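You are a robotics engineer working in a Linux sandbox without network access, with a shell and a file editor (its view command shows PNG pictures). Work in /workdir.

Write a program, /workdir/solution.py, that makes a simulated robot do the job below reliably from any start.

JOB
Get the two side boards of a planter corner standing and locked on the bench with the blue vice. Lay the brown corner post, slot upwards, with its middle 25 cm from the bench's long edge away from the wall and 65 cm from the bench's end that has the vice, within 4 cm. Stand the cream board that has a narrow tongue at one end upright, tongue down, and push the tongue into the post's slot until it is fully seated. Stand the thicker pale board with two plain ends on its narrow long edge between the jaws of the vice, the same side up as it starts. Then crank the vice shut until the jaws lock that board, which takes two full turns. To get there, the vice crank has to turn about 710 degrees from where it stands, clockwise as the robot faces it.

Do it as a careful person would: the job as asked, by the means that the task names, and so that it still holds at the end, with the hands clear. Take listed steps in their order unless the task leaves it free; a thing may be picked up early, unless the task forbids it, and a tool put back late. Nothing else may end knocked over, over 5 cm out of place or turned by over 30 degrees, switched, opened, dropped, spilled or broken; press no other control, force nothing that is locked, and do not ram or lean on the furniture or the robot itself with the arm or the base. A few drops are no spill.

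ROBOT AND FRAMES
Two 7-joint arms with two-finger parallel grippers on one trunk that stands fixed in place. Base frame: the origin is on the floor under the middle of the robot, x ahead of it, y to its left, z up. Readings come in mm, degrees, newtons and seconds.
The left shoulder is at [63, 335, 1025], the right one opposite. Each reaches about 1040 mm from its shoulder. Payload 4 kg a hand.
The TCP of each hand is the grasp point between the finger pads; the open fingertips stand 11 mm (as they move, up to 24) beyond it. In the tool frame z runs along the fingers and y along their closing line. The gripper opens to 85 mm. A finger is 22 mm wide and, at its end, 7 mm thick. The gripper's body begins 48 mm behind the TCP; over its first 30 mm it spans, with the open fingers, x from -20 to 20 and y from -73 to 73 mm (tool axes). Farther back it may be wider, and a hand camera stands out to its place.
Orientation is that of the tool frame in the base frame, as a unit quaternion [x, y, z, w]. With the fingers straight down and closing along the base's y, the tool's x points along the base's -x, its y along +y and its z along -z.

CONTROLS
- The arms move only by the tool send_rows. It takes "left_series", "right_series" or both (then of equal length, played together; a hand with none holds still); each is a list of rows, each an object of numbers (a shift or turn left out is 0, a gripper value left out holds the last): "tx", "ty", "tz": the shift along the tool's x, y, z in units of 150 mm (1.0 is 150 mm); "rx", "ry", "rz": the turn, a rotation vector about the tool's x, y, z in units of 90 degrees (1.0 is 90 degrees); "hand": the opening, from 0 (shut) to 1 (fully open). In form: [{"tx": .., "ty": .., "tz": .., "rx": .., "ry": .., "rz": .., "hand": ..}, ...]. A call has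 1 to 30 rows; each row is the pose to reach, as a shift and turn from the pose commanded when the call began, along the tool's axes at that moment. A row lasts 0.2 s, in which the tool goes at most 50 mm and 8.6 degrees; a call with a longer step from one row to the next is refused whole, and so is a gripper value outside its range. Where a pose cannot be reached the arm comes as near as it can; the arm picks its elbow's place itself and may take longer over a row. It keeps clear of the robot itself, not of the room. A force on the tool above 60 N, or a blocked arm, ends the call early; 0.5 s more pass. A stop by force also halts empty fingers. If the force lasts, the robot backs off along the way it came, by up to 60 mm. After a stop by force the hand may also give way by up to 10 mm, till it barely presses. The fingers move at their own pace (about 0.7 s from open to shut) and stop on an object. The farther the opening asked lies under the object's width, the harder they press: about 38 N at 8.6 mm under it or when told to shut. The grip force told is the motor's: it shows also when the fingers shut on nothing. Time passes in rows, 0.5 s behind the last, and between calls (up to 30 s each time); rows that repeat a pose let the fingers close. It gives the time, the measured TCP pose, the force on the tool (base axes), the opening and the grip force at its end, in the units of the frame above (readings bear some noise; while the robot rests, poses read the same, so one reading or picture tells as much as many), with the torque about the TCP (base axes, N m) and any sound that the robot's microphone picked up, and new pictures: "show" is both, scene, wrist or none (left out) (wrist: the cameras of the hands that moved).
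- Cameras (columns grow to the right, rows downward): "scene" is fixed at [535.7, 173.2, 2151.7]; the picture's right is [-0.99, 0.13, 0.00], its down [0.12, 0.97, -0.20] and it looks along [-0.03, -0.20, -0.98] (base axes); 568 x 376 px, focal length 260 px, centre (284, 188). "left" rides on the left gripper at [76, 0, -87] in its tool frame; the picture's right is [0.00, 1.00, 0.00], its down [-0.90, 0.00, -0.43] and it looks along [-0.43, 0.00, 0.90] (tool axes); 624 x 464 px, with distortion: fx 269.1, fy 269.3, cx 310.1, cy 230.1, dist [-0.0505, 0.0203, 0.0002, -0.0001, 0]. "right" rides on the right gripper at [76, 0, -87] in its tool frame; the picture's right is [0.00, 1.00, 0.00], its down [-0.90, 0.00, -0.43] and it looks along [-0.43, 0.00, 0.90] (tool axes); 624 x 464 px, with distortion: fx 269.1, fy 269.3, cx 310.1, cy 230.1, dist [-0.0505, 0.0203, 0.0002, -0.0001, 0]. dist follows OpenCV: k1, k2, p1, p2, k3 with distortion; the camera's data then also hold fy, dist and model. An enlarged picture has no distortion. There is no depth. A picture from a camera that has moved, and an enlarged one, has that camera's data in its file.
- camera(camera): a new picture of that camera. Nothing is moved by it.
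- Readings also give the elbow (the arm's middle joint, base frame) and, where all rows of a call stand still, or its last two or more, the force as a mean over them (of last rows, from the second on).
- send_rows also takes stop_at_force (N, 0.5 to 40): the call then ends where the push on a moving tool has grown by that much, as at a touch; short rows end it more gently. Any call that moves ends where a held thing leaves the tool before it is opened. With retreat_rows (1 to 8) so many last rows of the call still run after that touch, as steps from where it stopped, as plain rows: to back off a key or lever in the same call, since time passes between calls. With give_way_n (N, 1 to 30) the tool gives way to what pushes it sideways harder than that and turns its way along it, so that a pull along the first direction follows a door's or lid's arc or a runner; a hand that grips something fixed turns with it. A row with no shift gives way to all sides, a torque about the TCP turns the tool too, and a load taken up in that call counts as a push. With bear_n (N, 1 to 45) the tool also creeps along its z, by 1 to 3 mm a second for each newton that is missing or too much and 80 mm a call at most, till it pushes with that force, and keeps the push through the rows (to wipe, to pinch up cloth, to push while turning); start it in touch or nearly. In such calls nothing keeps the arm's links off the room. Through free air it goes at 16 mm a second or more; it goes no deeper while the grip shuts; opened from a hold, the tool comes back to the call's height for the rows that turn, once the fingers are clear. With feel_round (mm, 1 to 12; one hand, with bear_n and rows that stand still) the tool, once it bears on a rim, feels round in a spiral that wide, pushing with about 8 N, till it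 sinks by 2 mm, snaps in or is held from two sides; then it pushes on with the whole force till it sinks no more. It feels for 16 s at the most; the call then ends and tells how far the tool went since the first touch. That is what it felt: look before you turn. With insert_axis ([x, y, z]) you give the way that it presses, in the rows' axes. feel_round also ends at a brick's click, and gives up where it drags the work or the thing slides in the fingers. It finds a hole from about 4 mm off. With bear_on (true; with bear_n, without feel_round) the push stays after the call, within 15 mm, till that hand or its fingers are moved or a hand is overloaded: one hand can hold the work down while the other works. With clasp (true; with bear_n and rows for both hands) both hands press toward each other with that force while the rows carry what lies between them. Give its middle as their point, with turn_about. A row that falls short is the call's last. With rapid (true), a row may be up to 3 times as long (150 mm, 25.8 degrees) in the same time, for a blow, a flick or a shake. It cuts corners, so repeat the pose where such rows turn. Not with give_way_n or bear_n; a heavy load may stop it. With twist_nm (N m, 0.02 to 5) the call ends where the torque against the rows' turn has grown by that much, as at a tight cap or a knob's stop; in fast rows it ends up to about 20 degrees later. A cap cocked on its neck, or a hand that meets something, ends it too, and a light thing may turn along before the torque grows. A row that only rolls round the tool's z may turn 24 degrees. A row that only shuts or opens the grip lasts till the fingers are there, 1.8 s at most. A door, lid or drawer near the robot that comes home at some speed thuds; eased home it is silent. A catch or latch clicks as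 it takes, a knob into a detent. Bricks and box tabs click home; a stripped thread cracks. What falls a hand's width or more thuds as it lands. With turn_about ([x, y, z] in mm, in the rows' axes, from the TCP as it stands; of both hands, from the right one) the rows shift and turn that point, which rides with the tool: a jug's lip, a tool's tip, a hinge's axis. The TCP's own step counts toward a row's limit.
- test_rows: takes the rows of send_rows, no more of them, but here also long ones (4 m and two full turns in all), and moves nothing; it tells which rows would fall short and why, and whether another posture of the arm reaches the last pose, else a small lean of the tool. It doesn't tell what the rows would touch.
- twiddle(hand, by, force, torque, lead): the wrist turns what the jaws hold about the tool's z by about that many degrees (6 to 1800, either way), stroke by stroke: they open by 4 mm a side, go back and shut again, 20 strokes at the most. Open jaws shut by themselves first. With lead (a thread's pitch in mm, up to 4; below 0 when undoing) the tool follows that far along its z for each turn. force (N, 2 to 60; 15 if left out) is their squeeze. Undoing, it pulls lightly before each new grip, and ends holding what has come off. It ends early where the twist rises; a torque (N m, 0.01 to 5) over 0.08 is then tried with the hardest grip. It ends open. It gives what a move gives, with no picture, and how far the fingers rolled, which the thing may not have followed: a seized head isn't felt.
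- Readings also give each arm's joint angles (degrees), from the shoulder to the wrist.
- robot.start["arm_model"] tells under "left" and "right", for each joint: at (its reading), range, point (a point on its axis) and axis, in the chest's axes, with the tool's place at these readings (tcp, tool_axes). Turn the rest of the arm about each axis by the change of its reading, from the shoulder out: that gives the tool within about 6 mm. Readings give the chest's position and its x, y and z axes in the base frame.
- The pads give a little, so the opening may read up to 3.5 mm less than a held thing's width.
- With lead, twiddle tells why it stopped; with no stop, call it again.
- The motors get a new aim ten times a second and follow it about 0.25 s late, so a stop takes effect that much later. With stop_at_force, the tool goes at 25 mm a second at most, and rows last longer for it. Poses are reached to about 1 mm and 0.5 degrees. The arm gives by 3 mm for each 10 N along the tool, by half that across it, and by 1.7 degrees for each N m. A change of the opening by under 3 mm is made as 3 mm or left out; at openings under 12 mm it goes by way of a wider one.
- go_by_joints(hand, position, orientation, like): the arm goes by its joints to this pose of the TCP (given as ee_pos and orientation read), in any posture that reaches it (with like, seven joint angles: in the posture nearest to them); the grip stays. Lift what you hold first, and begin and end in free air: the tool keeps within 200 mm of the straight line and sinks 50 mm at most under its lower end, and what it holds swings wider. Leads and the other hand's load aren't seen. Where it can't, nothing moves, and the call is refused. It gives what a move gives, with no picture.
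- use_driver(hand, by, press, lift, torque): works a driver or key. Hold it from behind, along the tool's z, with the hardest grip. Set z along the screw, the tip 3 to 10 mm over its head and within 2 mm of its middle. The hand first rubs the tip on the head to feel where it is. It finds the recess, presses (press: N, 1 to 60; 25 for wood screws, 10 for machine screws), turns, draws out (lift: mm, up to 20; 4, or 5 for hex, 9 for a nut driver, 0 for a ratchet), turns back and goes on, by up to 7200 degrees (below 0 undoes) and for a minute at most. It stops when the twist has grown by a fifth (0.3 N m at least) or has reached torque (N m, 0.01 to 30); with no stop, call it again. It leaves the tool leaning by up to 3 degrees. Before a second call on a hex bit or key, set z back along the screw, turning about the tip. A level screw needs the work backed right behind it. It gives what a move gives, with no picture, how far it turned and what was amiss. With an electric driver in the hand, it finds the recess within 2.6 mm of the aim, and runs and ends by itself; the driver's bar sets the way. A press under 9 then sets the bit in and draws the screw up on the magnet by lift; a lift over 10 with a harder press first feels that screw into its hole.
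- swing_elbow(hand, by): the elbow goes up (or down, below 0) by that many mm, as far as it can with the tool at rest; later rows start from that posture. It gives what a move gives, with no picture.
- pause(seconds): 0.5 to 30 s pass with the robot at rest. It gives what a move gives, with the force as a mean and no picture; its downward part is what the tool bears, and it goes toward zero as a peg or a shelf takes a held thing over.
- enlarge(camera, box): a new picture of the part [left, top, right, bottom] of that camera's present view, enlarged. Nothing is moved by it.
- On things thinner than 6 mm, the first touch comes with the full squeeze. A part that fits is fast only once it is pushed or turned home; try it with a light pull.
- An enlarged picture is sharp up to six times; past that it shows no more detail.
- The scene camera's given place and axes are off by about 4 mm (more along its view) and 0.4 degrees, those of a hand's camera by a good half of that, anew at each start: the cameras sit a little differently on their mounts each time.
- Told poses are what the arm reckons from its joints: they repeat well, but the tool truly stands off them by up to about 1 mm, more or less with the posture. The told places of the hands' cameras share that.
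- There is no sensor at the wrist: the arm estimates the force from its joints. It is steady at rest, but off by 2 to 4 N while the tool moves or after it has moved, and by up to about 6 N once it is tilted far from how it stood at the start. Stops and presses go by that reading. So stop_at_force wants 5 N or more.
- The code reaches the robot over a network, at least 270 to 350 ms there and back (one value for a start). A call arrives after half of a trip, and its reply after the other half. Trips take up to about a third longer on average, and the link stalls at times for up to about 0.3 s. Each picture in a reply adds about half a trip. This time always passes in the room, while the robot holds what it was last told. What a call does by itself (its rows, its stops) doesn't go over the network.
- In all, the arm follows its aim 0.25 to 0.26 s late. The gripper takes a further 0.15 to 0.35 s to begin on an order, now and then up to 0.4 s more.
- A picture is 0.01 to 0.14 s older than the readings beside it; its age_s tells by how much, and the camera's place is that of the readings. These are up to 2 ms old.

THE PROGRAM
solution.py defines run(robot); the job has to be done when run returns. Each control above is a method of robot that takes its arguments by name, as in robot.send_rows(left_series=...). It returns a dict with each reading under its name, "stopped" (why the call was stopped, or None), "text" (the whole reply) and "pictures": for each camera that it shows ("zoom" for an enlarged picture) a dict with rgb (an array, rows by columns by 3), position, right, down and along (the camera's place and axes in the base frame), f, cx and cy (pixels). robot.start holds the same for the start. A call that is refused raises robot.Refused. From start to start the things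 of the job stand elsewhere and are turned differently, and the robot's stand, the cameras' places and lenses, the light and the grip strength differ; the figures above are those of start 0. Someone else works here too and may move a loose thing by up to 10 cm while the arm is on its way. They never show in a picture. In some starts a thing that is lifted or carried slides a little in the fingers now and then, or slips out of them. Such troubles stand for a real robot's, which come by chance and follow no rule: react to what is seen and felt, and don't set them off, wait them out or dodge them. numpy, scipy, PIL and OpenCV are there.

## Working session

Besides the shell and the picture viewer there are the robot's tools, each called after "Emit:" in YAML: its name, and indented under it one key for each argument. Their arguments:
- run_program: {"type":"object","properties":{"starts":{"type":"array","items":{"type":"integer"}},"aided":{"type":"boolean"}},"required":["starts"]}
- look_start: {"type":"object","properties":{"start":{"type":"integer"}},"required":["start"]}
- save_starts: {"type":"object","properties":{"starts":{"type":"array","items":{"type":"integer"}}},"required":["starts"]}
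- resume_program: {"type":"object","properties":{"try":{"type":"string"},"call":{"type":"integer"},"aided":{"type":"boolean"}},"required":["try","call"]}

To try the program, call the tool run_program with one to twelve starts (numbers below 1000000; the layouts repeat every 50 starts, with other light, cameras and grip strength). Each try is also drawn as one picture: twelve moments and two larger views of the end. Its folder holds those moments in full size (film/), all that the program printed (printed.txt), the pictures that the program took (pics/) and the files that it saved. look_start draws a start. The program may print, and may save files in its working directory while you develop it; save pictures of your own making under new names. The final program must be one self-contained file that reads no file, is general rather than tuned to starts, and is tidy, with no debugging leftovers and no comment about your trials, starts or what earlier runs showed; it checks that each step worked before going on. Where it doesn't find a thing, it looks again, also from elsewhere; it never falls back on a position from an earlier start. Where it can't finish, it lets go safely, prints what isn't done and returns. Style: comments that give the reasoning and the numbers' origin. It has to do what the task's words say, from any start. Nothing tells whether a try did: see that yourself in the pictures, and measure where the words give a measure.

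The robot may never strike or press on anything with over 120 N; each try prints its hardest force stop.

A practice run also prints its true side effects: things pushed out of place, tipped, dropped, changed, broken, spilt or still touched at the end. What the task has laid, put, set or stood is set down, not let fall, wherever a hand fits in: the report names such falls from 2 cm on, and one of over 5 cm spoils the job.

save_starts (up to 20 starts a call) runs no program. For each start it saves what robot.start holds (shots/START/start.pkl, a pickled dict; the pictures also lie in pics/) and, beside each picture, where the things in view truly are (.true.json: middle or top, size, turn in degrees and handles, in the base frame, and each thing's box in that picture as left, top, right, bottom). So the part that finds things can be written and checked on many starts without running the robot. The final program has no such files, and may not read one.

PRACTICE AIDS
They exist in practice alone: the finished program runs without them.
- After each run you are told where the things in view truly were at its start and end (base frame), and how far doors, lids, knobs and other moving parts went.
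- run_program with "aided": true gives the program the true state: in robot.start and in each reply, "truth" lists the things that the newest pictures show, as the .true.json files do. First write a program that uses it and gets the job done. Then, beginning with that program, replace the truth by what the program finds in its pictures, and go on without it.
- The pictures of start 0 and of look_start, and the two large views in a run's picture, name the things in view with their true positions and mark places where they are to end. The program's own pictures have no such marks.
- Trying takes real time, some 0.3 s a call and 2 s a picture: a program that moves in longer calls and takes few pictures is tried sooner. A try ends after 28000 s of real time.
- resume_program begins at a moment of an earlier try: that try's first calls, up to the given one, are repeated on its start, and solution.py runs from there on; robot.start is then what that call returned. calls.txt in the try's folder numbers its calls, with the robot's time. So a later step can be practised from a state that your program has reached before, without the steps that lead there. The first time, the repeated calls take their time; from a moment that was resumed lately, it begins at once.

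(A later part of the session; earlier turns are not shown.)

```bash
cd /workdir; cat src/p0_head.py src/p1_geom.py src/p2_things.py
```

```text
"""Set up the planter corner: lay the post, seat the tongued board, clamp the plain board.

All poses are 4x4 matrices in the robot's base frame; lengths are mm and angles degrees.
"""
import functools
import heapq
import itertools
from dataclasses import dataclass

import cv2
import numpy as np
from scipy import fft, ndimage
from scipy.spatial.transform import Rotation


# ---------------------------------------------------------------------------- geometry

def shift(x=0.0, y=0.0, z=0.0):
    pose = np.eye(4)
    pose[:3, 3] = x, y, z
    return pose


def turn(x=0.0, y=0.0, z=0.0):
    """The turn by the rotation vector (x, y, z)."""
    pose = np.eye(4)
    pose[:3, :3] = cv2.Rodrigues(np.radians([float(x), float(y), float(z)]))[0]
    return pose


def invert(pose):
    inverse = np.eye(4)
    inverse[:3, :3] = pose[:3, :3].T
    inverse[:3, 3] = -pose[:3, :3].T @ pose[:3, 3]
    return inverse


def apply(pose, points):
    return np.asarray(points, float) @ pose[:3, :3].T + pose[:3, 3]


def place_of(pose):
    return pose[:3, 3]


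def turn_of(pose):
    return Rotation.from_matrix(pose[:3, :3]).as_rotvec(degrees=True)


def heading(vector):
    return np.degrees(np.arctan2(vector[1], vector[0]))


def wrap(angle, period=360.0):
    return (angle + period / 2) % period - period / 2


def apart(a, b):
    """Distance and angle between two poses."""
    cosine = (np.sum(a[:3, :3] * b[:3, :3]) - 1) / 2
    return np.linalg.norm(a[:3, 3] - b[:3, 3]), np.degrees(np.arccos(np.clip(cosine, -1, 1)))


def line(a, b, step=30.0, angle=7.0):
    """Evenly spaced poses after a, up to b, at most step and angle apart.

    The turn is split into one about the vertical and the rest, so a level y axis (the line
    along which the fingers close) stays level all the way.
    """
    yaw = wrap(heading(b[:, 1]) - heading(a[:, 1]))
    rest = turn_of(invert(turn(z=yaw) @ a) @ b)
    turned = np.linalg.norm(a[:3, :3] @ rest + (0, 0, yaw))
    count = max(1, int(np.ceil(max(apart(a, b)[0] / step, turned / angle))))
    poses = []
    for share in np.arange(1, count + 1) / count:
        poses.append(turn(z=yaw * share) @ a @ turn(*rest * share))
        poses[-1][:3, 3] = place_of(a) + share * (place_of(b) - place_of(a))
    return poses


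def through(poses, step=30.0, angle=7.0):
    return [pose for a, b in zip(poses, poses[1:]) for pose in line(a, b, step, angle)]


def box_edges(box):
    """The twelve edges of a box (x0, x1, y0, y1, z0, z1)."""
    corners = list(itertools.product(box[0:2], box[2:4], box[4:6]))
    return [(corners[i], corners[i | bit]) for i in range(8) for bit in (1, 2, 4) if not i & bit]


def along_edges(edges, spacing, inset=0.0):
    """Points along straight edges, and each point's direction."""
    points, directions = [], []
    for a, b in np.array(edges, float):
        length = np.linalg.norm(b - a)
        direction = (b - a) / length
        steps = np.linspace(inset, length - inset, int(np.ceil(length / spacing)) + 1)
        points.append(a + steps[:, None] * direction)
        directions.append(np.tile(direction, (len(steps), 1)))
    return np.vstack(points), np.vstack(directions)


class Shape:
    """A rigid thing: boxes that fill it, and the edges by which a camera knows it."""

    def __init__(self, boxes, edges=None, spacing=6.0):
        boxes = np.array(boxes, float)
        self.low, self.high = boxes[:, 0::2], boxes[:, 1::2]
        self.size = self.high.max(0) - self.low.min(0)
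        edges = edges or [edge for box in boxes for edge in box_edges(box)]
        # Corners are bevelled and blurred, so the marks keep 3 mm away from them.
        self.marks, self.mark_directions = along_edges(edges, spacing, inset=3.0)

    def skin(self):
        """Points all over the surface, less than half the thinnest board apart."""
        skin = []
        for low, high in zip(self.low, self.high):
            points = np.array(list(itertools.product(
                *(np.linspace(a, b, int((b - a) // 14) + 2) for a, b in zip(low, high)))))
            skin.append(points[((points == low) | (points == high)).any(1)])
        return np.vstack(skin)

    def distance(self, pose, points):
        """Each point's distance from the thing; below zero inside it."""
        local = apply(invert(pose), points).T
        distance = np.full(len(points), np.inf)
        for low, high in zip(self.low, self.high):
            beyond = np.maximum(low[:, None] - local, local - high[:, None])
            outside = np.sqrt((np.maximum(beyond, 0) ** 2).sum(0))
            distance = np.minimum(distance, outside + np.minimum(beyond.max(0), 0))
        return distance

    def hides(self, pose, eye, points, grow):
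        """Whether the thing, grown all round, lies between the eye and each point."""
        back = invert(pose)
        start = apply(back, eye)
        rays = (apply(back, points) - start)[:, None] + 1e-9
        a, b = (self.low - grow - start) / rays, (self.high + grow - start) / rays
        enter, leave = np.minimum(a, b).max(2), np.maximum(a, b).min(2)
        return ((enter < leave) & (enter > 0) & (enter < 1)).any(1)


def rectangle(x0, x1, y0, y1, z):
    corners = [(x0, y0, z), (x1, y0, z), (x1, y1, z), (x0, y1, z)]
    return list(zip(corners, corners[1:] + corners[:1]))


# ---------------------------------------------------------------------------- the things
# Sizes were measured in close pictures from several sides. Where things stand is found anew
# in every run.

BENCH_Z = 850.0
BENCH_DEPTH = 750.0
BENCH_LENGTH = 2000.0
# The bench, about the corner of its top by the vice: x toward the wall, y along the front edge.
BENCH = Shape([(0, BENCH_DEPTH, 0, BENCH_LENGTH, -BENCH_Z, 0)],
              [((0, 0, 0), (0, 1300, 0)), ((0, 0, 0), (BENCH_DEPTH, 0, 0))])

# The parts, each about the middle of its bounding box, x along its length and z up as it
# first lies. The slot is in the post's top; the tongue is at the cream board's +x end.
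POST_BOX = (-150, 150, -40, 40, -32.5, 32.5)
POST = Shape([POST_BOX], box_edges(POST_BOX) + 2 * rectangle(-20, 20, -10, 10, 32.5))
SHOULDER = 61.0
TONGUE_TIP = 99.0
TONGUED = Shape([(-99, SHOULDER, -28, 28, -15, 15), (SHOULDER, TONGUE_TIP, -19.5, 19.5, -9.5, 9.5)],
                spacing=4.0)
PLAIN = Shape([(-130, 130, -22.5, 22.5, -35, 35)])
# How their tops differ from the bench in light, red and yellow (see View).
COLOURS = {POST: (0.02, 0.075, 0.055), TONGUED: (0.28, -0.055, -0.09), PLAIN: (0.24, -0.045, -0.065)}
NAMES = {POST: "post", TONGUED: "tongued board", PLAIN: "plain board"}

# The open vice, about the point of the bench top under the middle of its gap, x along the
# screw and away from the crank.
VICE_BED = 50.0
VICE_TOP = 107.0
VICE_BASE = (-130, 102, -78, 78, 0, VICE_BED)
FIXED_LINER = (32.5, 42.5, -84, 84, VICE_BED, VICE_TOP)
MOVING_LINER = (-42.5, -32.5, -84, 84, VICE_BED, VICE_TOP)
JAWS = [(42.5, 103, -79, 79, VICE_BED, VICE_TOP - 3), (-66, -42.5, -79, 79, VICE_BED, VICE_TOP - 3)]
SCREW = [(-130, -106, -27, 27, VICE_BED, 100), (-169, -66, -14, 14, 61, 89)]
VICE = Shape([VICE_BASE, FIXED_LINER, MOVING_LINER, *JAWS, *SCREW],
             [edge for box in (VICE_BASE, FIXED_LINER, MOVING_LINER, *JAWS) for edge in box_edges(box)])

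# The crank, in the vice's frame: its axis' height, its radius, and all that its arm sweeps.
CRANK_Z = 75.0
CRANK_RADIUS = 85.0
CRANK_SWEEP = Shape([(-181, -131, -100, 100, CRANK_Z - 100, CRANK_Z + 100)])
HANDLE = Shape([(-40, 40, -12, 12, -12, 12)])


def handle_pose(vice, angle):
    """The middle of the handle, with the crank turned that far clockwise from the top."""
    return vice @ shift(-221, 0, CRANK_Z) @ turn(x=angle) @ shift(z=CRANK_RADIUS) @ turn(x=-angle)


def fingertip(opening):
    """How far the fingertips stand beyond the TCP.

    They ride on 57 mm links: 11 mm when open and 24 mm at most, as the gripper's data say.
    """
    return np.sqrt(57.0 ** 2 - (opening / 2 - 5.8) ** 2) - 32.6


@functools.lru_cache(maxsize=None)
def fingers(opening):
    """Both fingers in the tool frame: plate, its thicker back, and the links that carry it."""
    half, tip = opening / 2, fingertip(opening)
    finger = [(-11, 11, half, half + 7, tip - 38, tip),
              (-8, 8, half + 7, half + 13, tip - 38, tip - 7),
              (-18, 18, half, half + 32, -48, tip - 38)]
    return Shape(finger + [(x0, x1, -y1, -y0, z0, z1) for x0, x1, y0, y1, z0, z1 in finger])


# The rest of the hand, from the gripper's data and a picture taken by the other hand.
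OPEN = 85
CAMERA_PLACE = (76, 0, -87)
PALM_BOXES = [(-20, 20, -74, 74, -92, -48), (-38, 38, -38, 38, -165, -92), (-56, -38, -18, 18, -120, -82)]
PALM = Shape(PALM_BOXES)
HAND = Shape(PALM_BOXES + [(38, 102, -25, 25, -125, -82)])      # with its camera

# What a hand camera sees of the open fingers: the dark pad's rim and the grey plate behind it.
FINGER_EDGES = [((11, 44.5, -25), (11, 44.5, 11)), ((11, 49.5, -25), (11, 49.5, 11)),
                ((-11, 42.5, -25), (-11, 42.5, 11)), ((-11, 42.5, 11), (11, 42.5, 11)),
                ((11, 41, 9), (11, 51, 9)), ((11, 43, -25), (11, 51, -25))]
FINGERTIPS = Shape([(-11, 11, 42.5, 49.5, -25, 11), (-11, 11, -49.5, -42.5, -25, 11)],
                   [*FINGER_EDGES, *np.multiply(FINGER_EDGES, (1, -1, 1))], spacing=1.5)
```

```bash
cd /workdir; cat src/p3_vision.py
```

```text
# ---------------------------------------------------------------------------- vision

def contrast_along_rows(colours):
    """Change of colour per pixel. Woods differ less in hue than in light, so hue counts double."""
    return np.linalg.norm((colours[:, 2:] - colours[:, :-2]) * (0.5, 1.0, 1.0), axis=2)


class View:
    """One picture with its camera.

    Colours are kept as logarithms, so that exposure and colour cast only add constants:
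    light (brightness), red (red over green) and yellow (green over blue).
    """

    def __init__(self, picture, correction=np.eye(4), blinds=()):
        told = shift(*picture["position"])
        axes = np.array([picture["right"], picture["down"], picture["along"]], float).T
        told[:3, :3] = Rotation.from_matrix(axes).as_matrix()
        self.pose = told @ correction
        self.eye = place_of(self.pose)
        self.focal = np.array([picture["f"], picture.get("fy", picture["f"])])
        self.centre = np.array([picture["cx"], picture["cy"]]) - 0.5
        self.distortion = picture.get("dist", np.zeros(5))
        self.blinds = list(blinds)
        rgb = np.log(cv2.GaussianBlur(np.float32(picture["rgb"]), (0, 0), 0.7) + 8)
        self.colour = np.dstack([rgb.mean(2), rgb[..., 0] - rgb[..., 1], rgb[..., 1] - rgb[..., 2]])
        self.extent = np.array(self.colour.shape[1::-1])
        self.grain = np.median(contrast_along_rows(self.colour))

    def move(self, by):
        self.pose = shift(*by) @ self.pose
        self.eye = place_of(self.pose)

    def project(self, points):
        local = apply(invert(self.pose), points)
        x, y = np.moveaxis(local[..., :2] / np.maximum(local[..., 2:], 1e-3), -1, 0)
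        k1, k2, p1, p2, k3 = self.distortion
        r2 = np.minimum(x * x + y * y, 9.0)
        gain = 1 + r2 * (k1 + r2 * (k2 + r2 * k3))
        bent = np.stack([x * gain + 2 * p1 * x * y + p2 * (r2 + 2 * x * x),
                         y * gain + 2 * p2 * x * y + p1 * (r2 + 2 * y * y)], -1)
        return np.clip(self.centre + self.focal * bent, -1e4, 1e4)

    def sees(self, points, others=()):
        """Whether each point is in the picture, and not behind the hand or the other things."""
        pixels = self.project(points)
        seen = ((pixels > 2) & (pixels < self.extent - 3)).all(1)
        for shape, pose in [*self.blinds, *others]:
            seen[seen] = ~shape.hides(pose, self.eye, points[seen], 2.0)
        return seen

    def sample(self, pixels):
        pixels = np.float32(pixels)
        return cv2.remap(self.colour, pixels[..., 0], pixels[..., 1], cv2.INTER_LINEAR,
                         borderMode=cv2.BORDER_REPLICATE)

    def from_above(self, grid, height, others=()):
        """The colours on a level plane over the grid's cells, and which cells are seen."""
        points = grid.points + (0, 0, height)
        seen = self.sees(points.reshape(-1, 3), others).reshape(points.shape[:2])
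        return self.sample(self.project(points)), seen


class Grid:
    """Square cells on a level plane: rows along the frame's x, columns along its y."""

    def __init__(self, frame, x0, x1, y0, y1, cell):
        self.frame = frame @ shift(x0, y0)
        self.cell = cell
        self.x, self.y = np.meshgrid(np.arange(x0, x1, cell), np.arange(y0, y1, cell), indexing="ij")
        self.points = apply(frame, np.dstack([self.x, self.y, 0 * self.x]))

    def indices(self, points):
        return apply(invert(self.frame), points)[:, :2].T / self.cell


def best_matches(grid, image, seen, pattern, radius, yaws, count):
    """Slide and turn a pattern over an image; return the best (score, pose), well apart.

    pattern(x, y) gives a list of (mask, weight); the score is the weighted sum of the image's
    means over the masks. Each mask has to be at least one third in sight.
    """
    half = int(radius // grid.cell)
    x, y = np.mgrid[half:-half - 1:-1, half:-half - 1:-1] * grid.cell
    rows, columns = seen.shape
    padded = [fft.next_fast_len(size + half) for size in seen.shape]
    # One convolution gives both sums: the image's in its real part, the sight's in the other.
    spectrum = fft.fft2(np.complex64((image + 1j) * seen), padded)
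    best, best_yaw = np.full(seen.shape, -9.0), np.zeros(seen.shape)
    for yaw in yaws:
        c, s = np.cos(np.radians(yaw)), np.sin(np.radians(yaw))
        score = np.zeros(seen.shape)
        for mask, weight in pattern(c * x + s * y, c * y - s * x):
            sums = fft.ifft2(spectrum * fft.fft2(np.float32(mask / mask.sum()), padded))
            sums = sums[half:half + rows, half:half + columns]
            score += np.where(sums.imag > 1 / 3, weight * sums.real / np.maximum(sums.imag, 0.1), -9.0)
        best_yaw[score > best] = yaw
        best = np.maximum(best, score)
    matches = []
    for _ in range(count):
        cell = np.unravel_index(best.argmax(), best.shape)
        matches.append((best[cell], grid.frame @ shift(*np.multiply(cell, grid.cell))
                        @ turn(z=best_yaw[cell])))
        best[np.hypot(grid.x - grid.x[cell], grid.y - grid.y[cell]) < 60] = -9.0
    return matches


def within(x, y, box, grow=0.0):
    return (x > box[0] - grow) & (x < box[1] + grow) & (y > box[2] - grow) & (y < box[3] + grow)


@dataclass
class Fit:
    pose: np.ndarray
    support: float      # share of the marks in sight that lie on an edge of the picture
    in_sight: float     # share of the marks facing the camera that the picture shows


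def edge_profiles(view, pixels, normals, reach):
    """Contrast per pixel across each mark, from -reach to +reach, averaged along the edge."""
    tangents = normals[:, ::-1] * (1, -1)
    across = pixels[:, None] + np.arange(-reach - 1, reach + 2)[:, None] * normals[:, None]
    colours = np.mean([view.sample(across + k * tangents[:, None]) for k in (-3, -1.5, 0, 1.5, 3)], 0)
    return contrast_along_rows(colours)


def fit_edges(view, shape, pose, spans, others=(), pivot=None):
    """Move a shape until its edges lie on the picture's.

    spans tells how far it may be off along and about the axes of pivot (by default level axes
    through its middle); 0 holds that freedom fixed. Three ever finer searches over the three
    widest freedoms find the right edges, and least squares then gets below a pixel.
    """
    spans = np.array(spans, float)
    free = np.flatnonzero(spans)
    pivot = shift(*place_of(pose)) if pivot is None else pivot
    offset = np.zeros(len(free))

    def moved(values):
        six = np.zeros(6)
        six[free] = values * spans[free]
        return pivot @ shift(*six[:3]) @ turn(*six[3:]) @ invert(pivot) @ pose

    for scale in (1.0, 0.4, 0.15, 0, 0, 0):
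        now = moved(offset)
        points = apply(now, shape.marks)
        facing = ~shape.hides(now, view.eye, points, -0.4)
        seen = facing & view.sees(points, others)
        if seen.sum() < 12:
            return Fit(pose, 0.0, 0.0)
        pixels = view.project(points[seen])
        tangents = view.project(apply(now, shape.marks + shape.mark_directions)[seen]) - pixels
        normals = tangents[:, ::-1] * (1, -1) / (np.linalg.norm(tangents, axis=1)[:, None] + 1e-9)
        slopes = np.array([((view.project(apply(moved(offset + 0.01 * unit), shape.marks[seen]))
                             - pixels) * normals).sum(1) / 0.01 for unit in np.eye(len(free))]).T
        reach = int(np.clip(scale * np.abs(slopes[:, :3]).sum(1).max(), 3, 90))
        contrast = edge_profiles(view, pixels, normals, reach)
        # An edge is a crest of the contrast that stands well above the picture's grain.
        strength = contrast ** 2 / (contrast ** 2 + (2.5 * view.grain) ** 2)
        crests = strength * (contrast >= ndimage.maximum_filter1d(contrast, 3, axis=1))
        rows = np.arange(len(pixels))
        if scale:
            width = max(1.0, scale * np.abs(slopes[:, :3]).mean(0).max() / 8)
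            kernel = np.maximum(0, 1 - np.abs(np.arange(-12, 13)) / (width + 1))
            votes = ndimage.grey_dilation(crests, structure=kernel[None] - 1, mode="constant").clip(0)
            trials = scale * np.array(list(itertools.product(np.linspace(-1, 1, 13),
                                                             repeat=min(3, len(free)))))
            columns = np.rint(trials @ slopes[:, :3].T).astype(int) + reach
            offset[:3] += trials[votes[rows, columns.clip(0, 2 * reach)].sum(1).argmax()]
            continue
        nearness = np.exp(-0.5 * (np.arange(-reach, reach + 1) / 1.5) ** 2)
        peak = (crests * nearness)[:, 1:-1].argmax(1) + 1
        before, at, after = (contrast[rows, peak + k] for k in (-1, 0, 1))
        errors = peak - reach + np.clip((after - before) / (2 * (2 * at - before - after) + 1e-9), -.5, .5)
        weights = crests[rows, peak] / (1 + errors ** 2)
        # Neighbouring marks share their errors, hence the firm pull back to the given pose.
        normal = slopes.T @ (weights[:, None] * slopes) + 4 * np.eye(len(free))
        offset += np.linalg.solve(normal, slopes.T @ (weights * errors) - 4 * offset)
    support = np.mean(crests[rows, peak] * (np.abs(errors) < 1.5))
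    return Fit(moved(offset), support, seen.sum() / facing.sum())


def level(spread, angle):
    """The spans of a thing that lies on the bench."""
    return spread, spread, 0, 0, 0, angle


def best_of(found):
    """The most credible of some (match score, fit), or None if none is credible.

    On the right thing, score and support both lie near 0.85. A fit that is partly out of
    sight has had fewer chances to fail, so it counts less.
    """
    def credit(pair):
        score, fit = pair
        return (min(score, 1) + fit.support) / 2 * min(1, 0.6 + fit.in_sight / 2)

    best = max(found, key=credit, default=None)
    return best[1] if best and credit(best) > 0.5 and best[1].support > 0.55 else None


def find_vice(view, grid, others=()):
    """Search the grid for the blue body with its two wooden stripes."""
    colour, seen = view.from_above(grid, VICE_TOP - 10, others)

    def pattern(x, y):
        liners = within(x, y, FIXED_LINER, 2) | within(x, y, MOVING_LINER, 2)
        body = within(x, y, VICE_BASE) & ~within(np.abs(x), y, FIXED_LINER, 8)
        around = within(x, y, VICE_BASE, 30) & ~within(x, y, VICE_BASE, 6)
        return [(liners & (np.abs(y) < 50), 0.3), (around, 0.7), (body, -1.0)]

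    # The body is 0.46 bluer than the bench. A side face in view draws the match sideways, by
    # up to half the vice's height.
    warmth = (colour[..., 1] + colour[..., 2]) / 0.46
    return best_of([(score, fit_edges(view, VICE, pose, (15, 55, 0, 0, 0, 5), others, pivot=pose))
                    for score, pose in best_matches(grid, warmth, seen, pattern, 220,
                                                    range(-90, 91, 5), 3) if score > 0.4])


def find_crank(views, vice):
    """The crank's angle from the top: where a warm stripe shows the wooden handle in all views."""
    angles = np.arange(-180, 180, 2.0)
    total = np.zeros(len(angles))
    for view in views:
        for k, angle in enumerate(angles):
            axis = apply(handle_pose(vice, angle), np.outer(np.linspace(-30, 30, 12), (1, 0, 0)))
            across = np.cross(vice[:3, 0], axis[0] - view.eye)
            offsets = np.outer((-22, -17, -7, 0, 7, 17, 22), across / np.linalg.norm(across))
            points = axis + offsets[:, None]
            if view.sees(points[3]).all():
                warmth = view.sample(view.project(points))[..., 1:].sum(2).mean(1)
                total[k] += warmth[2:5].mean() - max(warmth[:2].mean(), warmth[5:].mean())
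    # The handle is about 0.2 warmer than the floor or the robot behind it.
    return angles[total.argmax()] if total.max() > 0.1 else None


def bench_colour(view, bench, others=()):
    """The bare wood fills most of any view of the bench top, so it is the median there."""
    colour, seen = view.from_above(Grid(bench, 20, BENCH_DEPTH - 100, 20, 1400, 10.0), 0, others)
    return np.median(colour[seen], 0) if seen.any() else np.zeros(3)


def find_part(view, part, bench, grid, others):
    """Search the grid for a part that lies as it should."""
    length, width, height = part.size
    colour, seen = view.from_above(grid, height, others)
    # Shade changes the light but hardly the hue, so the light counts a quarter. Overexposure
    # changes how far a colour lies from the bench's, but little in which direction.
    wanted = np.multiply(COLOURS[part], (0.25, 1, 1))
    found = (colour - bench_colour(view, bench, others)) * (0.25, 1, 1)
    along = found @ wanted / np.linalg.norm(wanted)
    cosine = along / (np.linalg.norm(found, axis=2) + 1e-6)
    likeness = np.clip(along / np.linalg.norm(wanted) / 0.8, 0, 1) * np.clip((cosine - 0.6) * 4, 0, 1)

    def pattern(x, y):
        x, y = np.abs(x) - length / 2, np.abs(y) - width / 2
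        return [((x < 0) & (y < 0), 1.0), ((x < 0) & (y > 6) & (y < 30), -0.5),
                ((x > 6) & (x < 30) & (y < 0), -0.5)]

    fits = []
    for score, pose in best_matches(grid, likeness, seen, pattern, length / 2 + 40, range(0, 180, 6), 3):
        for end in (0, 180) if part is TONGUED else (0,):
            guess = pose @ shift(z=height / 2) @ turn(z=end)
            if score > 0.3:
                fits.append((score, fit_edges(view, part, guess, (30, 25, 0, 0, 0, 7), others, guess)))
    return best_of(fits)
```

```bash
cd /workdir; cat src/p4_world.py src/p5_arm.py
```

```text
# ---------------------------------------------------------------------------- the world

class Clutter:
    """Whatever else stands on the bench: the space that no view has shown to be empty."""

    CELL = 10.0
    LEVELS = np.arange(0, 270, 10.0)

    def __init__(self, bench):
        self.grid = Grid(bench, -100, BENCH_DEPTH + 150, -100, 1600, self.CELL)
        self.on_top = within(self.grid.x, self.grid.y, (0, BENCH_DEPTH, 0, BENCH_LENGTH), -15)
        self.bench = bench
        self.empty = np.zeros((*self.grid.x.shape, len(self.LEVELS)), bool)
        self.sheet = np.zeros_like(self.on_top)
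        self.solid = self.field = None

    def carve(self, view, known):
        """Mark as empty what lies between the camera and bare wood, or a known thing."""
        colour, seen = view.from_above(self.grid, 0)
        off = colour - bench_colour(view, self.bench, known)
        points = self.grid.points.reshape(-1, 3)
        # The yellow sheet lies flat. Nothing else of its colour holds a 150 mm square.
        yellow = seen & (off[..., 2] > 0.25)
        sheet = ndimage.binary_propagation(ndimage.binary_opening(yellow, np.ones((15, 15))), mask=yellow)
        self.sheet |= sheet
        explained = ndimage.binary_dilation(sheet, iterations=2) | ~self.on_top
        for shape, pose in known:
            explained |= shape.hides(pose, view.eye, points, 10).reshape(seen.shape)
        # Grey things differ from the wood by 0.08 in hue and black ones by 1 in light. A shaded
        # side differs by half as much, which counts only next to a clear difference. Knots and
        # spots of paint are under 30 mm wide.
        clear = (np.hypot(off[..., 1], off[..., 2]) > 0.045) | (off[..., 0] < -0.6)
        clear = ndimage.binary_opening(clear & seen & ~explained, np.ones((3, 3)))
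        faint = (off[..., 1] + off[..., 2] < -0.02) & ~explained
        covered = ndimage.binary_dilation(clear, iterations=10, mask=faint)
        bare = seen & self.on_top & ~ndimage.binary_closing(covered, iterations=3) & ~covered
        for k, height in enumerate(self.LEVELS):
            stretch = (view.eye[2] - BENCH_Z) / max(view.eye[2] - BENCH_Z - height, 1)
            cells = self.grid.indices(view.eye + (points - view.eye) * stretch)
            self.empty[..., k] |= ndimage.map_coordinates(bare, cells, order=0).reshape(bare.shape)
        # Things stand on the bench and overhang by a plug's length at most.
        feet = ndimage.binary_opening(~self.empty[..., 0] & self.on_top, np.ones((3, 3)))
        solid = ~self.empty & ndimage.binary_dilation(feet, iterations=4)[..., None]
        solid[self.sheet, 0] = True
        solid[self.grid.x > BENCH_DEPTH] = True     # the wall
        self.solid = np.pad(solid, ((0, 0), (0, 0), (0, 12)))
        self.field = None

    def distance(self, points):
        if self.field is None:
            self.field = (ndimage.distance_transform_edt(~self.solid) - 1) * self.CELL
        cells = [*self.grid.indices(points), (points[:, 2] - BENCH_Z) / self.CELL]
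        return ndimage.map_coordinates(self.field, cells, order=1, mode="nearest")


class World:
    """Where the things are, or would be after some step."""

    def __init__(self, clutter, poses):
        self.clutter = clutter
        self.poses = poses

    def __getitem__(self, shape):
        return self.poses[shape]

    def after(self, shape, pose):
        return World(self.clutter, {**self.poses, shape: pose})

    def around(self, *left_out):
        """The things on the bench that can hide another, as (shape, pose)."""
        return [(shape, pose) for shape, pose in self.poses.items()
                if shape in (VICE, *NAMES) and shape not in left_out]

    def distance(self, points, ignore=()):
        distance = self.clutter.distance(points)
        for shape, pose in self.poses.items():
            if shape not in ignore:
                distance = np.minimum(distance, shape.distance(pose, points))
        return distance

    def gap(self, shape, poses, ignore=()):
        """The least room that a shape has at any of these poses."""
        return self.distance(np.vstack([apply(pose, shape.skin) for pose in poses]), ignore).min()


# ---------------------------------------------------------------------------- the arms

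# Free travel happens with the TCP this high. It may sink by 50 mm there, and the tallest thing
# is the seated board, at 225 mm over the bench.
TRAVEL_Z = BENCH_Z + 370
HAND_LENGTH = 310.0     # from the wrist to the TCP
WRIST_REACH = 730.0     # from the shoulder to the wrist, stretched
LINK_RADIUS = 55.0


class Trouble(Exception):
    """A step failed in a way that a new look and a new plan may mend."""


def hand_pose(x, y, z, yaw, tilt):
    """Fingers down, then tilted toward yaw. The camera is on the side that yaw points to."""
    return shift(x, y, z) @ turn(z=yaw) @ turn(x=180) @ turn(y=tilt)


class Chain:
    """An arm's joints. Rows move them by the least change, which is foreseen here."""

    def __init__(self, start, side):
        model = start["arm_model"][side]
        chest = shift(*start["chest position"])
        chest[:3, :3] = np.transpose(start["chest axes"])
        tool = shift(*model["tcp"])
        tool[:3, :3] = Rotation.from_matrix(np.transpose(model["tool_axes"])).as_matrix()
        self.tool = chest @ tool
        self.zero = np.array(model["at"], float)
        self.low, self.high = np.transpose(model["range"])
        self.points = apply(chest, model["point"])
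        self.axes = np.array(model["axis"]) @ chest[:3, :3].T
        self.axes /= np.linalg.norm(self.axes, axis=1)[:, None]
        self.twists = np.zeros((7, 4, 4))
        self.twists[:, :3, :3] = np.cross(np.eye(3), self.axes[:, None])
        self.twists[:, :3, 3] = np.cross(self.points, self.axes)
        self.squares = self.twists @ self.twists
        self.shoulder = np.array([*self.points[0, :2], self.points[1, 2]])
        self.column = Shape([(-55, 55, -55, 55, -300, 400)])    # its base and upright upper arm
        self.solved = {}

    def forward(self, joints):
        """For rows of joint angles: the tool's pose, and each joint's point and axis."""
        angles = np.radians(joints - self.zero)[..., None, None]
        frames = np.eye(4) + np.sin(angles) * self.twists + (1 - np.cos(angles)) * self.squares
        for k in range(1, 7):
            frames[:, k] = frames[:, k - 1] @ frames[:, k]
        turns = frames[..., :3, :3]
        points = (turns @ self.points[..., None])[..., 0] + frames[..., :3, 3]
        return frames[:, 6] @ self.tool, points, (turns @ self.axes[..., None])[..., 0]

    def settle(self, joints, pose, rounds):
        """Damped least squares toward a pose; the joints, and whether each row got there."""
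        for _ in range(rounds):
            tool, points, axes = self.forward(joints)
            rest = pose[:3, :3] @ tool[:, :3, :3].transpose(0, 2, 1)
            error = np.hstack([(place_of(pose) - tool[:, :3, 3]) / HAND_LENGTH,
                               (rest - rest.transpose(0, 2, 1))[:, [2, 0, 1], [1, 2, 0]] / 2])
            levers = (tool[:, None, :3, 3] - points) / HAND_LENGTH
            slopes = np.concatenate([np.cross(axes, levers), axes], 2)
            normal = slopes.transpose(0, 2, 1) @ slopes + 1e-3 * np.eye(6)
            step = np.degrees(slopes @ np.linalg.solve(normal, error[..., None]))[..., 0]
            step /= np.maximum(1, np.abs(step).max(1, keepdims=True) / 25)
            joints = np.clip(joints + step, self.low, self.high)
        return joints, (np.linalg.norm(error, axis=1) < 0.02) & (np.trace(rest, axis1=1, axis2=2) > 2)

    def postures(self, pose):
        """Elbow-up postures that reach a pose, with the elbow swung more or less to a side."""
        key = pose.round(2).tobytes()
        if key not in self.solved:
            toward = self.axes[0, 2] * heading(apply(pose, (0, 0, -HAND_LENGTH)) - self.shoulder)
            seeds = [(toward - swing, 25, swing, 75, 0, 60, roll)
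                     for swing in (0, -35, 35, -70, 70) for roll in (-120, 0, 120)]
            joints, reached = self.settle(np.array(seeds, float), pose, 14)
            self.solved[key] = joints[reached]
        return self.solved[key]

    def trace(self, joints, poses):
        """Follow the poses from several postures; the tracks of those that get through."""
        tracks = np.empty((len(joints), 0, 7))
        for pose in poses:
            if not len(joints):
                break
            moved, reached = self.settle(joints, pose, 3)
            # At a limit, or where a joint has to race, the real arm leaves the foreseen way.
            reached &= (self.room(moved).min(1) > 3) & (np.abs(moved - joints).max(1) < 45)
            joints = moved[reached]
            tracks = np.concatenate([tracks[reached], joints[:, None]], 1)
        return tracks

    def room(self, joints):
        return np.minimum(joints - self.low, self.high - joints)

    def spine(self, track):
        """Points along the links from the upper arm to the hand, for each posture of a track."""
        tool, points, _ = self.forward(track)
        ends = [points[:, 1], points[:, 3], points[:, 5], tool[:, :3, 3] - 200 * tool[:, :3, 2]]
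        return np.vstack([a + share * (b - a) for a, b in zip(ends, ends[1:])
                          for share in (0.4, 0.6, 0.8, 1)])

    def stretch(self, pose):
        return np.linalg.norm(apply(pose, (0, 0, -HAND_LENGTH)) - self.shoulder)

    def reaches(self, pose):
        return 260 < self.stretch(pose) < WRIST_REACH - 6 and len(self.postures(pose)) > 0

    def in_reach(self, pose):
        """The pose, moved level as little as it takes for the elbow to be well inside its range."""
        wrist = apply(pose, (0, 0, -HAND_LENGTH)) - self.shoulder
        radius = np.hypot(*wrist[:2])
        limits = np.sqrt(np.maximum(np.square((290, WRIST_REACH - 15)) - wrist[2] ** 2, 0))
        return shift(*wrist[:2] * (np.clip(radius, *limits) / radius - 1)) @ pose

    def raised(self, pose):
        """An easy pose at travel height over this one, with the hand rolled the same way."""
        offset = pose[:2, 3] - self.shoulder[:2]
        yaw, radius = heading(offset), np.clip(np.linalg.norm(offset), 400, 580)
        roll = heading(pose[:, 1]) + 90 - yaw
        return (shift(*self.shoulder[:2]) @ turn(z=yaw) @ hand_pose(radius, 0, TRAVEL_Z, 0, 25)
                @ turn(z=-roll))


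class Arm(Chain):
    """One arm of the robot, with its latest readings and its camera."""

    def __init__(self, robot, side):
        super().__init__(robot.start, side)
        self.robot, self.side = robot, side
        self.offsets = []
        self.read(robot.start)

    def read(self, reply):
        def get(name):
            return reply[f"{self.side}_{name}"]

        self.pose = shift(*get("ee_pos"))
        self.pose[:3, :3] = Rotation.from_quat(get("orientation")).as_matrix()
        self.joints = np.array(get("joint angles"), float)
        self.force = np.array(get("ft_force"), float)
        self.opening = get("gripper_width")
        self.squeeze = get("gripper_force")
        self.stopped = reply.get("stopped")
        return reply

    def rows(self, poses, base):
        steps = [invert(base) @ pose for pose in poses]
        return [dict(zip(("tx", "ty", "tz", "rx", "ry", "rz"),
                         map(float, (*place_of(step) / 150, *turn_of(step) / 90)))) for step in steps]

    def send(self, rows, **options):
        return self.read(self.robot.send_rows(**{f"{self.side}_series": rows}, **options))

    def go(self, *waypoints, step=30.0, **options):
        """Move through the waypoints in straight lines; False if something stopped the hand."""
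        poses = through([self.pose, *waypoints], step)
        for first in range(0, len(poses), 30):
            self.send(self.rows(poses[first:first + 30], self.pose), **options)
            if self.stopped:
                return False
            distance, angle = apart(self.pose, poses[first:first + 30][-1])
            if distance > 8 or angle > 3:
                raise Trouble(f"the {self.side} arm fell short by {distance:.0f} mm")
        return True

    def can_follow(self, waypoints):
        """The robot's own verdict, which knows its body better than the chain does."""
        poses = through([self.pose, *waypoints], 100.0, 25.0)[:30]
        reply = self.robot.test_rows(**{f"{self.side}_series": self.rows(poses, self.pose)})
        return not reply.get(f"{self.side} hand would fall short")

    def set_fingers(self, opening):
        self.send([{"hand": min(1.0, opening / OPEN)}])

    def rise(self):
        if self.pose[2, 3] < TRAVEL_Z - 10 and not self.go(self.raised(self.pose)):
            raise Trouble(f"the {self.side} hand met something on its way up")

    def travel(self, pose, posture=None):
        """Go by the joints to a raised pose. A long swing is made in stages that keep high."""
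        self.rise()
        posture = self.postures(pose)[0] if posture is None else posture
        if np.abs(posture - self.joints).max() < 3:
            return
        for stages in (1, 2, 4):
            try:
                for joints in np.linspace(self.joints, posture, stages + 1)[1:]:
                    aim = self.forward(joints[None])[0][0]
                    aim[2, 3] = max(aim[2, 3], TRAVEL_Z)
                    self.read(self.robot.go_by_joints(
                        hand=self.side, position=place_of(aim).tolist(), like=joints.tolist(),
                        orientation=Rotation.from_matrix(aim[:3, :3]).as_quat().tolist()))
                break
            except self.robot.Refused as refusal:
                print("refused", stages, refusal)
                continue
        if apart(self.pose, pose)[0] > 10:
            raise Trouble(f"the {self.side} arm found no way to its next place")

    def look(self):
        """A new picture. The camera sits some 2 mm off its told place, and the post leaves only
        2.5 mm on either side, so every sight of the open fingertips is used to correct that."""
        picture = self.robot.camera(camera=self.side)["pictures"][self.side]
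        if self.opening > OPEN - 1:
            view = View(picture)
            fit = fit_edges(view, FINGERTIPS, self.pose, (7, 7, 7, 0, 0, 0), pivot=self.pose)
            if fit.support > 0.7:
                self.offsets.append((place_of(self.pose) - place_of(fit.pose)) @ view.pose[:3, :3])
        hand = [(PALM, self.pose), (fingers(round(min(self.opening, OPEN))), self.pose)]
        return View(picture, shift(*np.median(self.offsets or [(0, 0, 0)], 0)), hand)

    def viewpoint(self, target, aside=0.0, back=60.0):
        """A raised pose from which the camera looks at a point of the bench."""
        toward = target[:2] - self.shoulder[:2]
        yaw = heading(toward) + aside
        radius = np.clip(np.linalg.norm(toward) - back, 320, 620)
        x, y = self.shoulder[:2] + radius * np.array([np.cos(np.radians(yaw)), np.sin(np.radians(yaw))])
        # The camera looks 25 degrees below the fingers, from about 110 mm over the TCP.
        beyond = np.linalg.norm(toward) - radius - 30
        tilt = 25 + np.degrees(np.arctan2(beyond, TRAVEL_Z + 110 - BENCH_Z))
        return hand_pose(x, y, TRAVEL_Z, yaw - aside, tilt)
```

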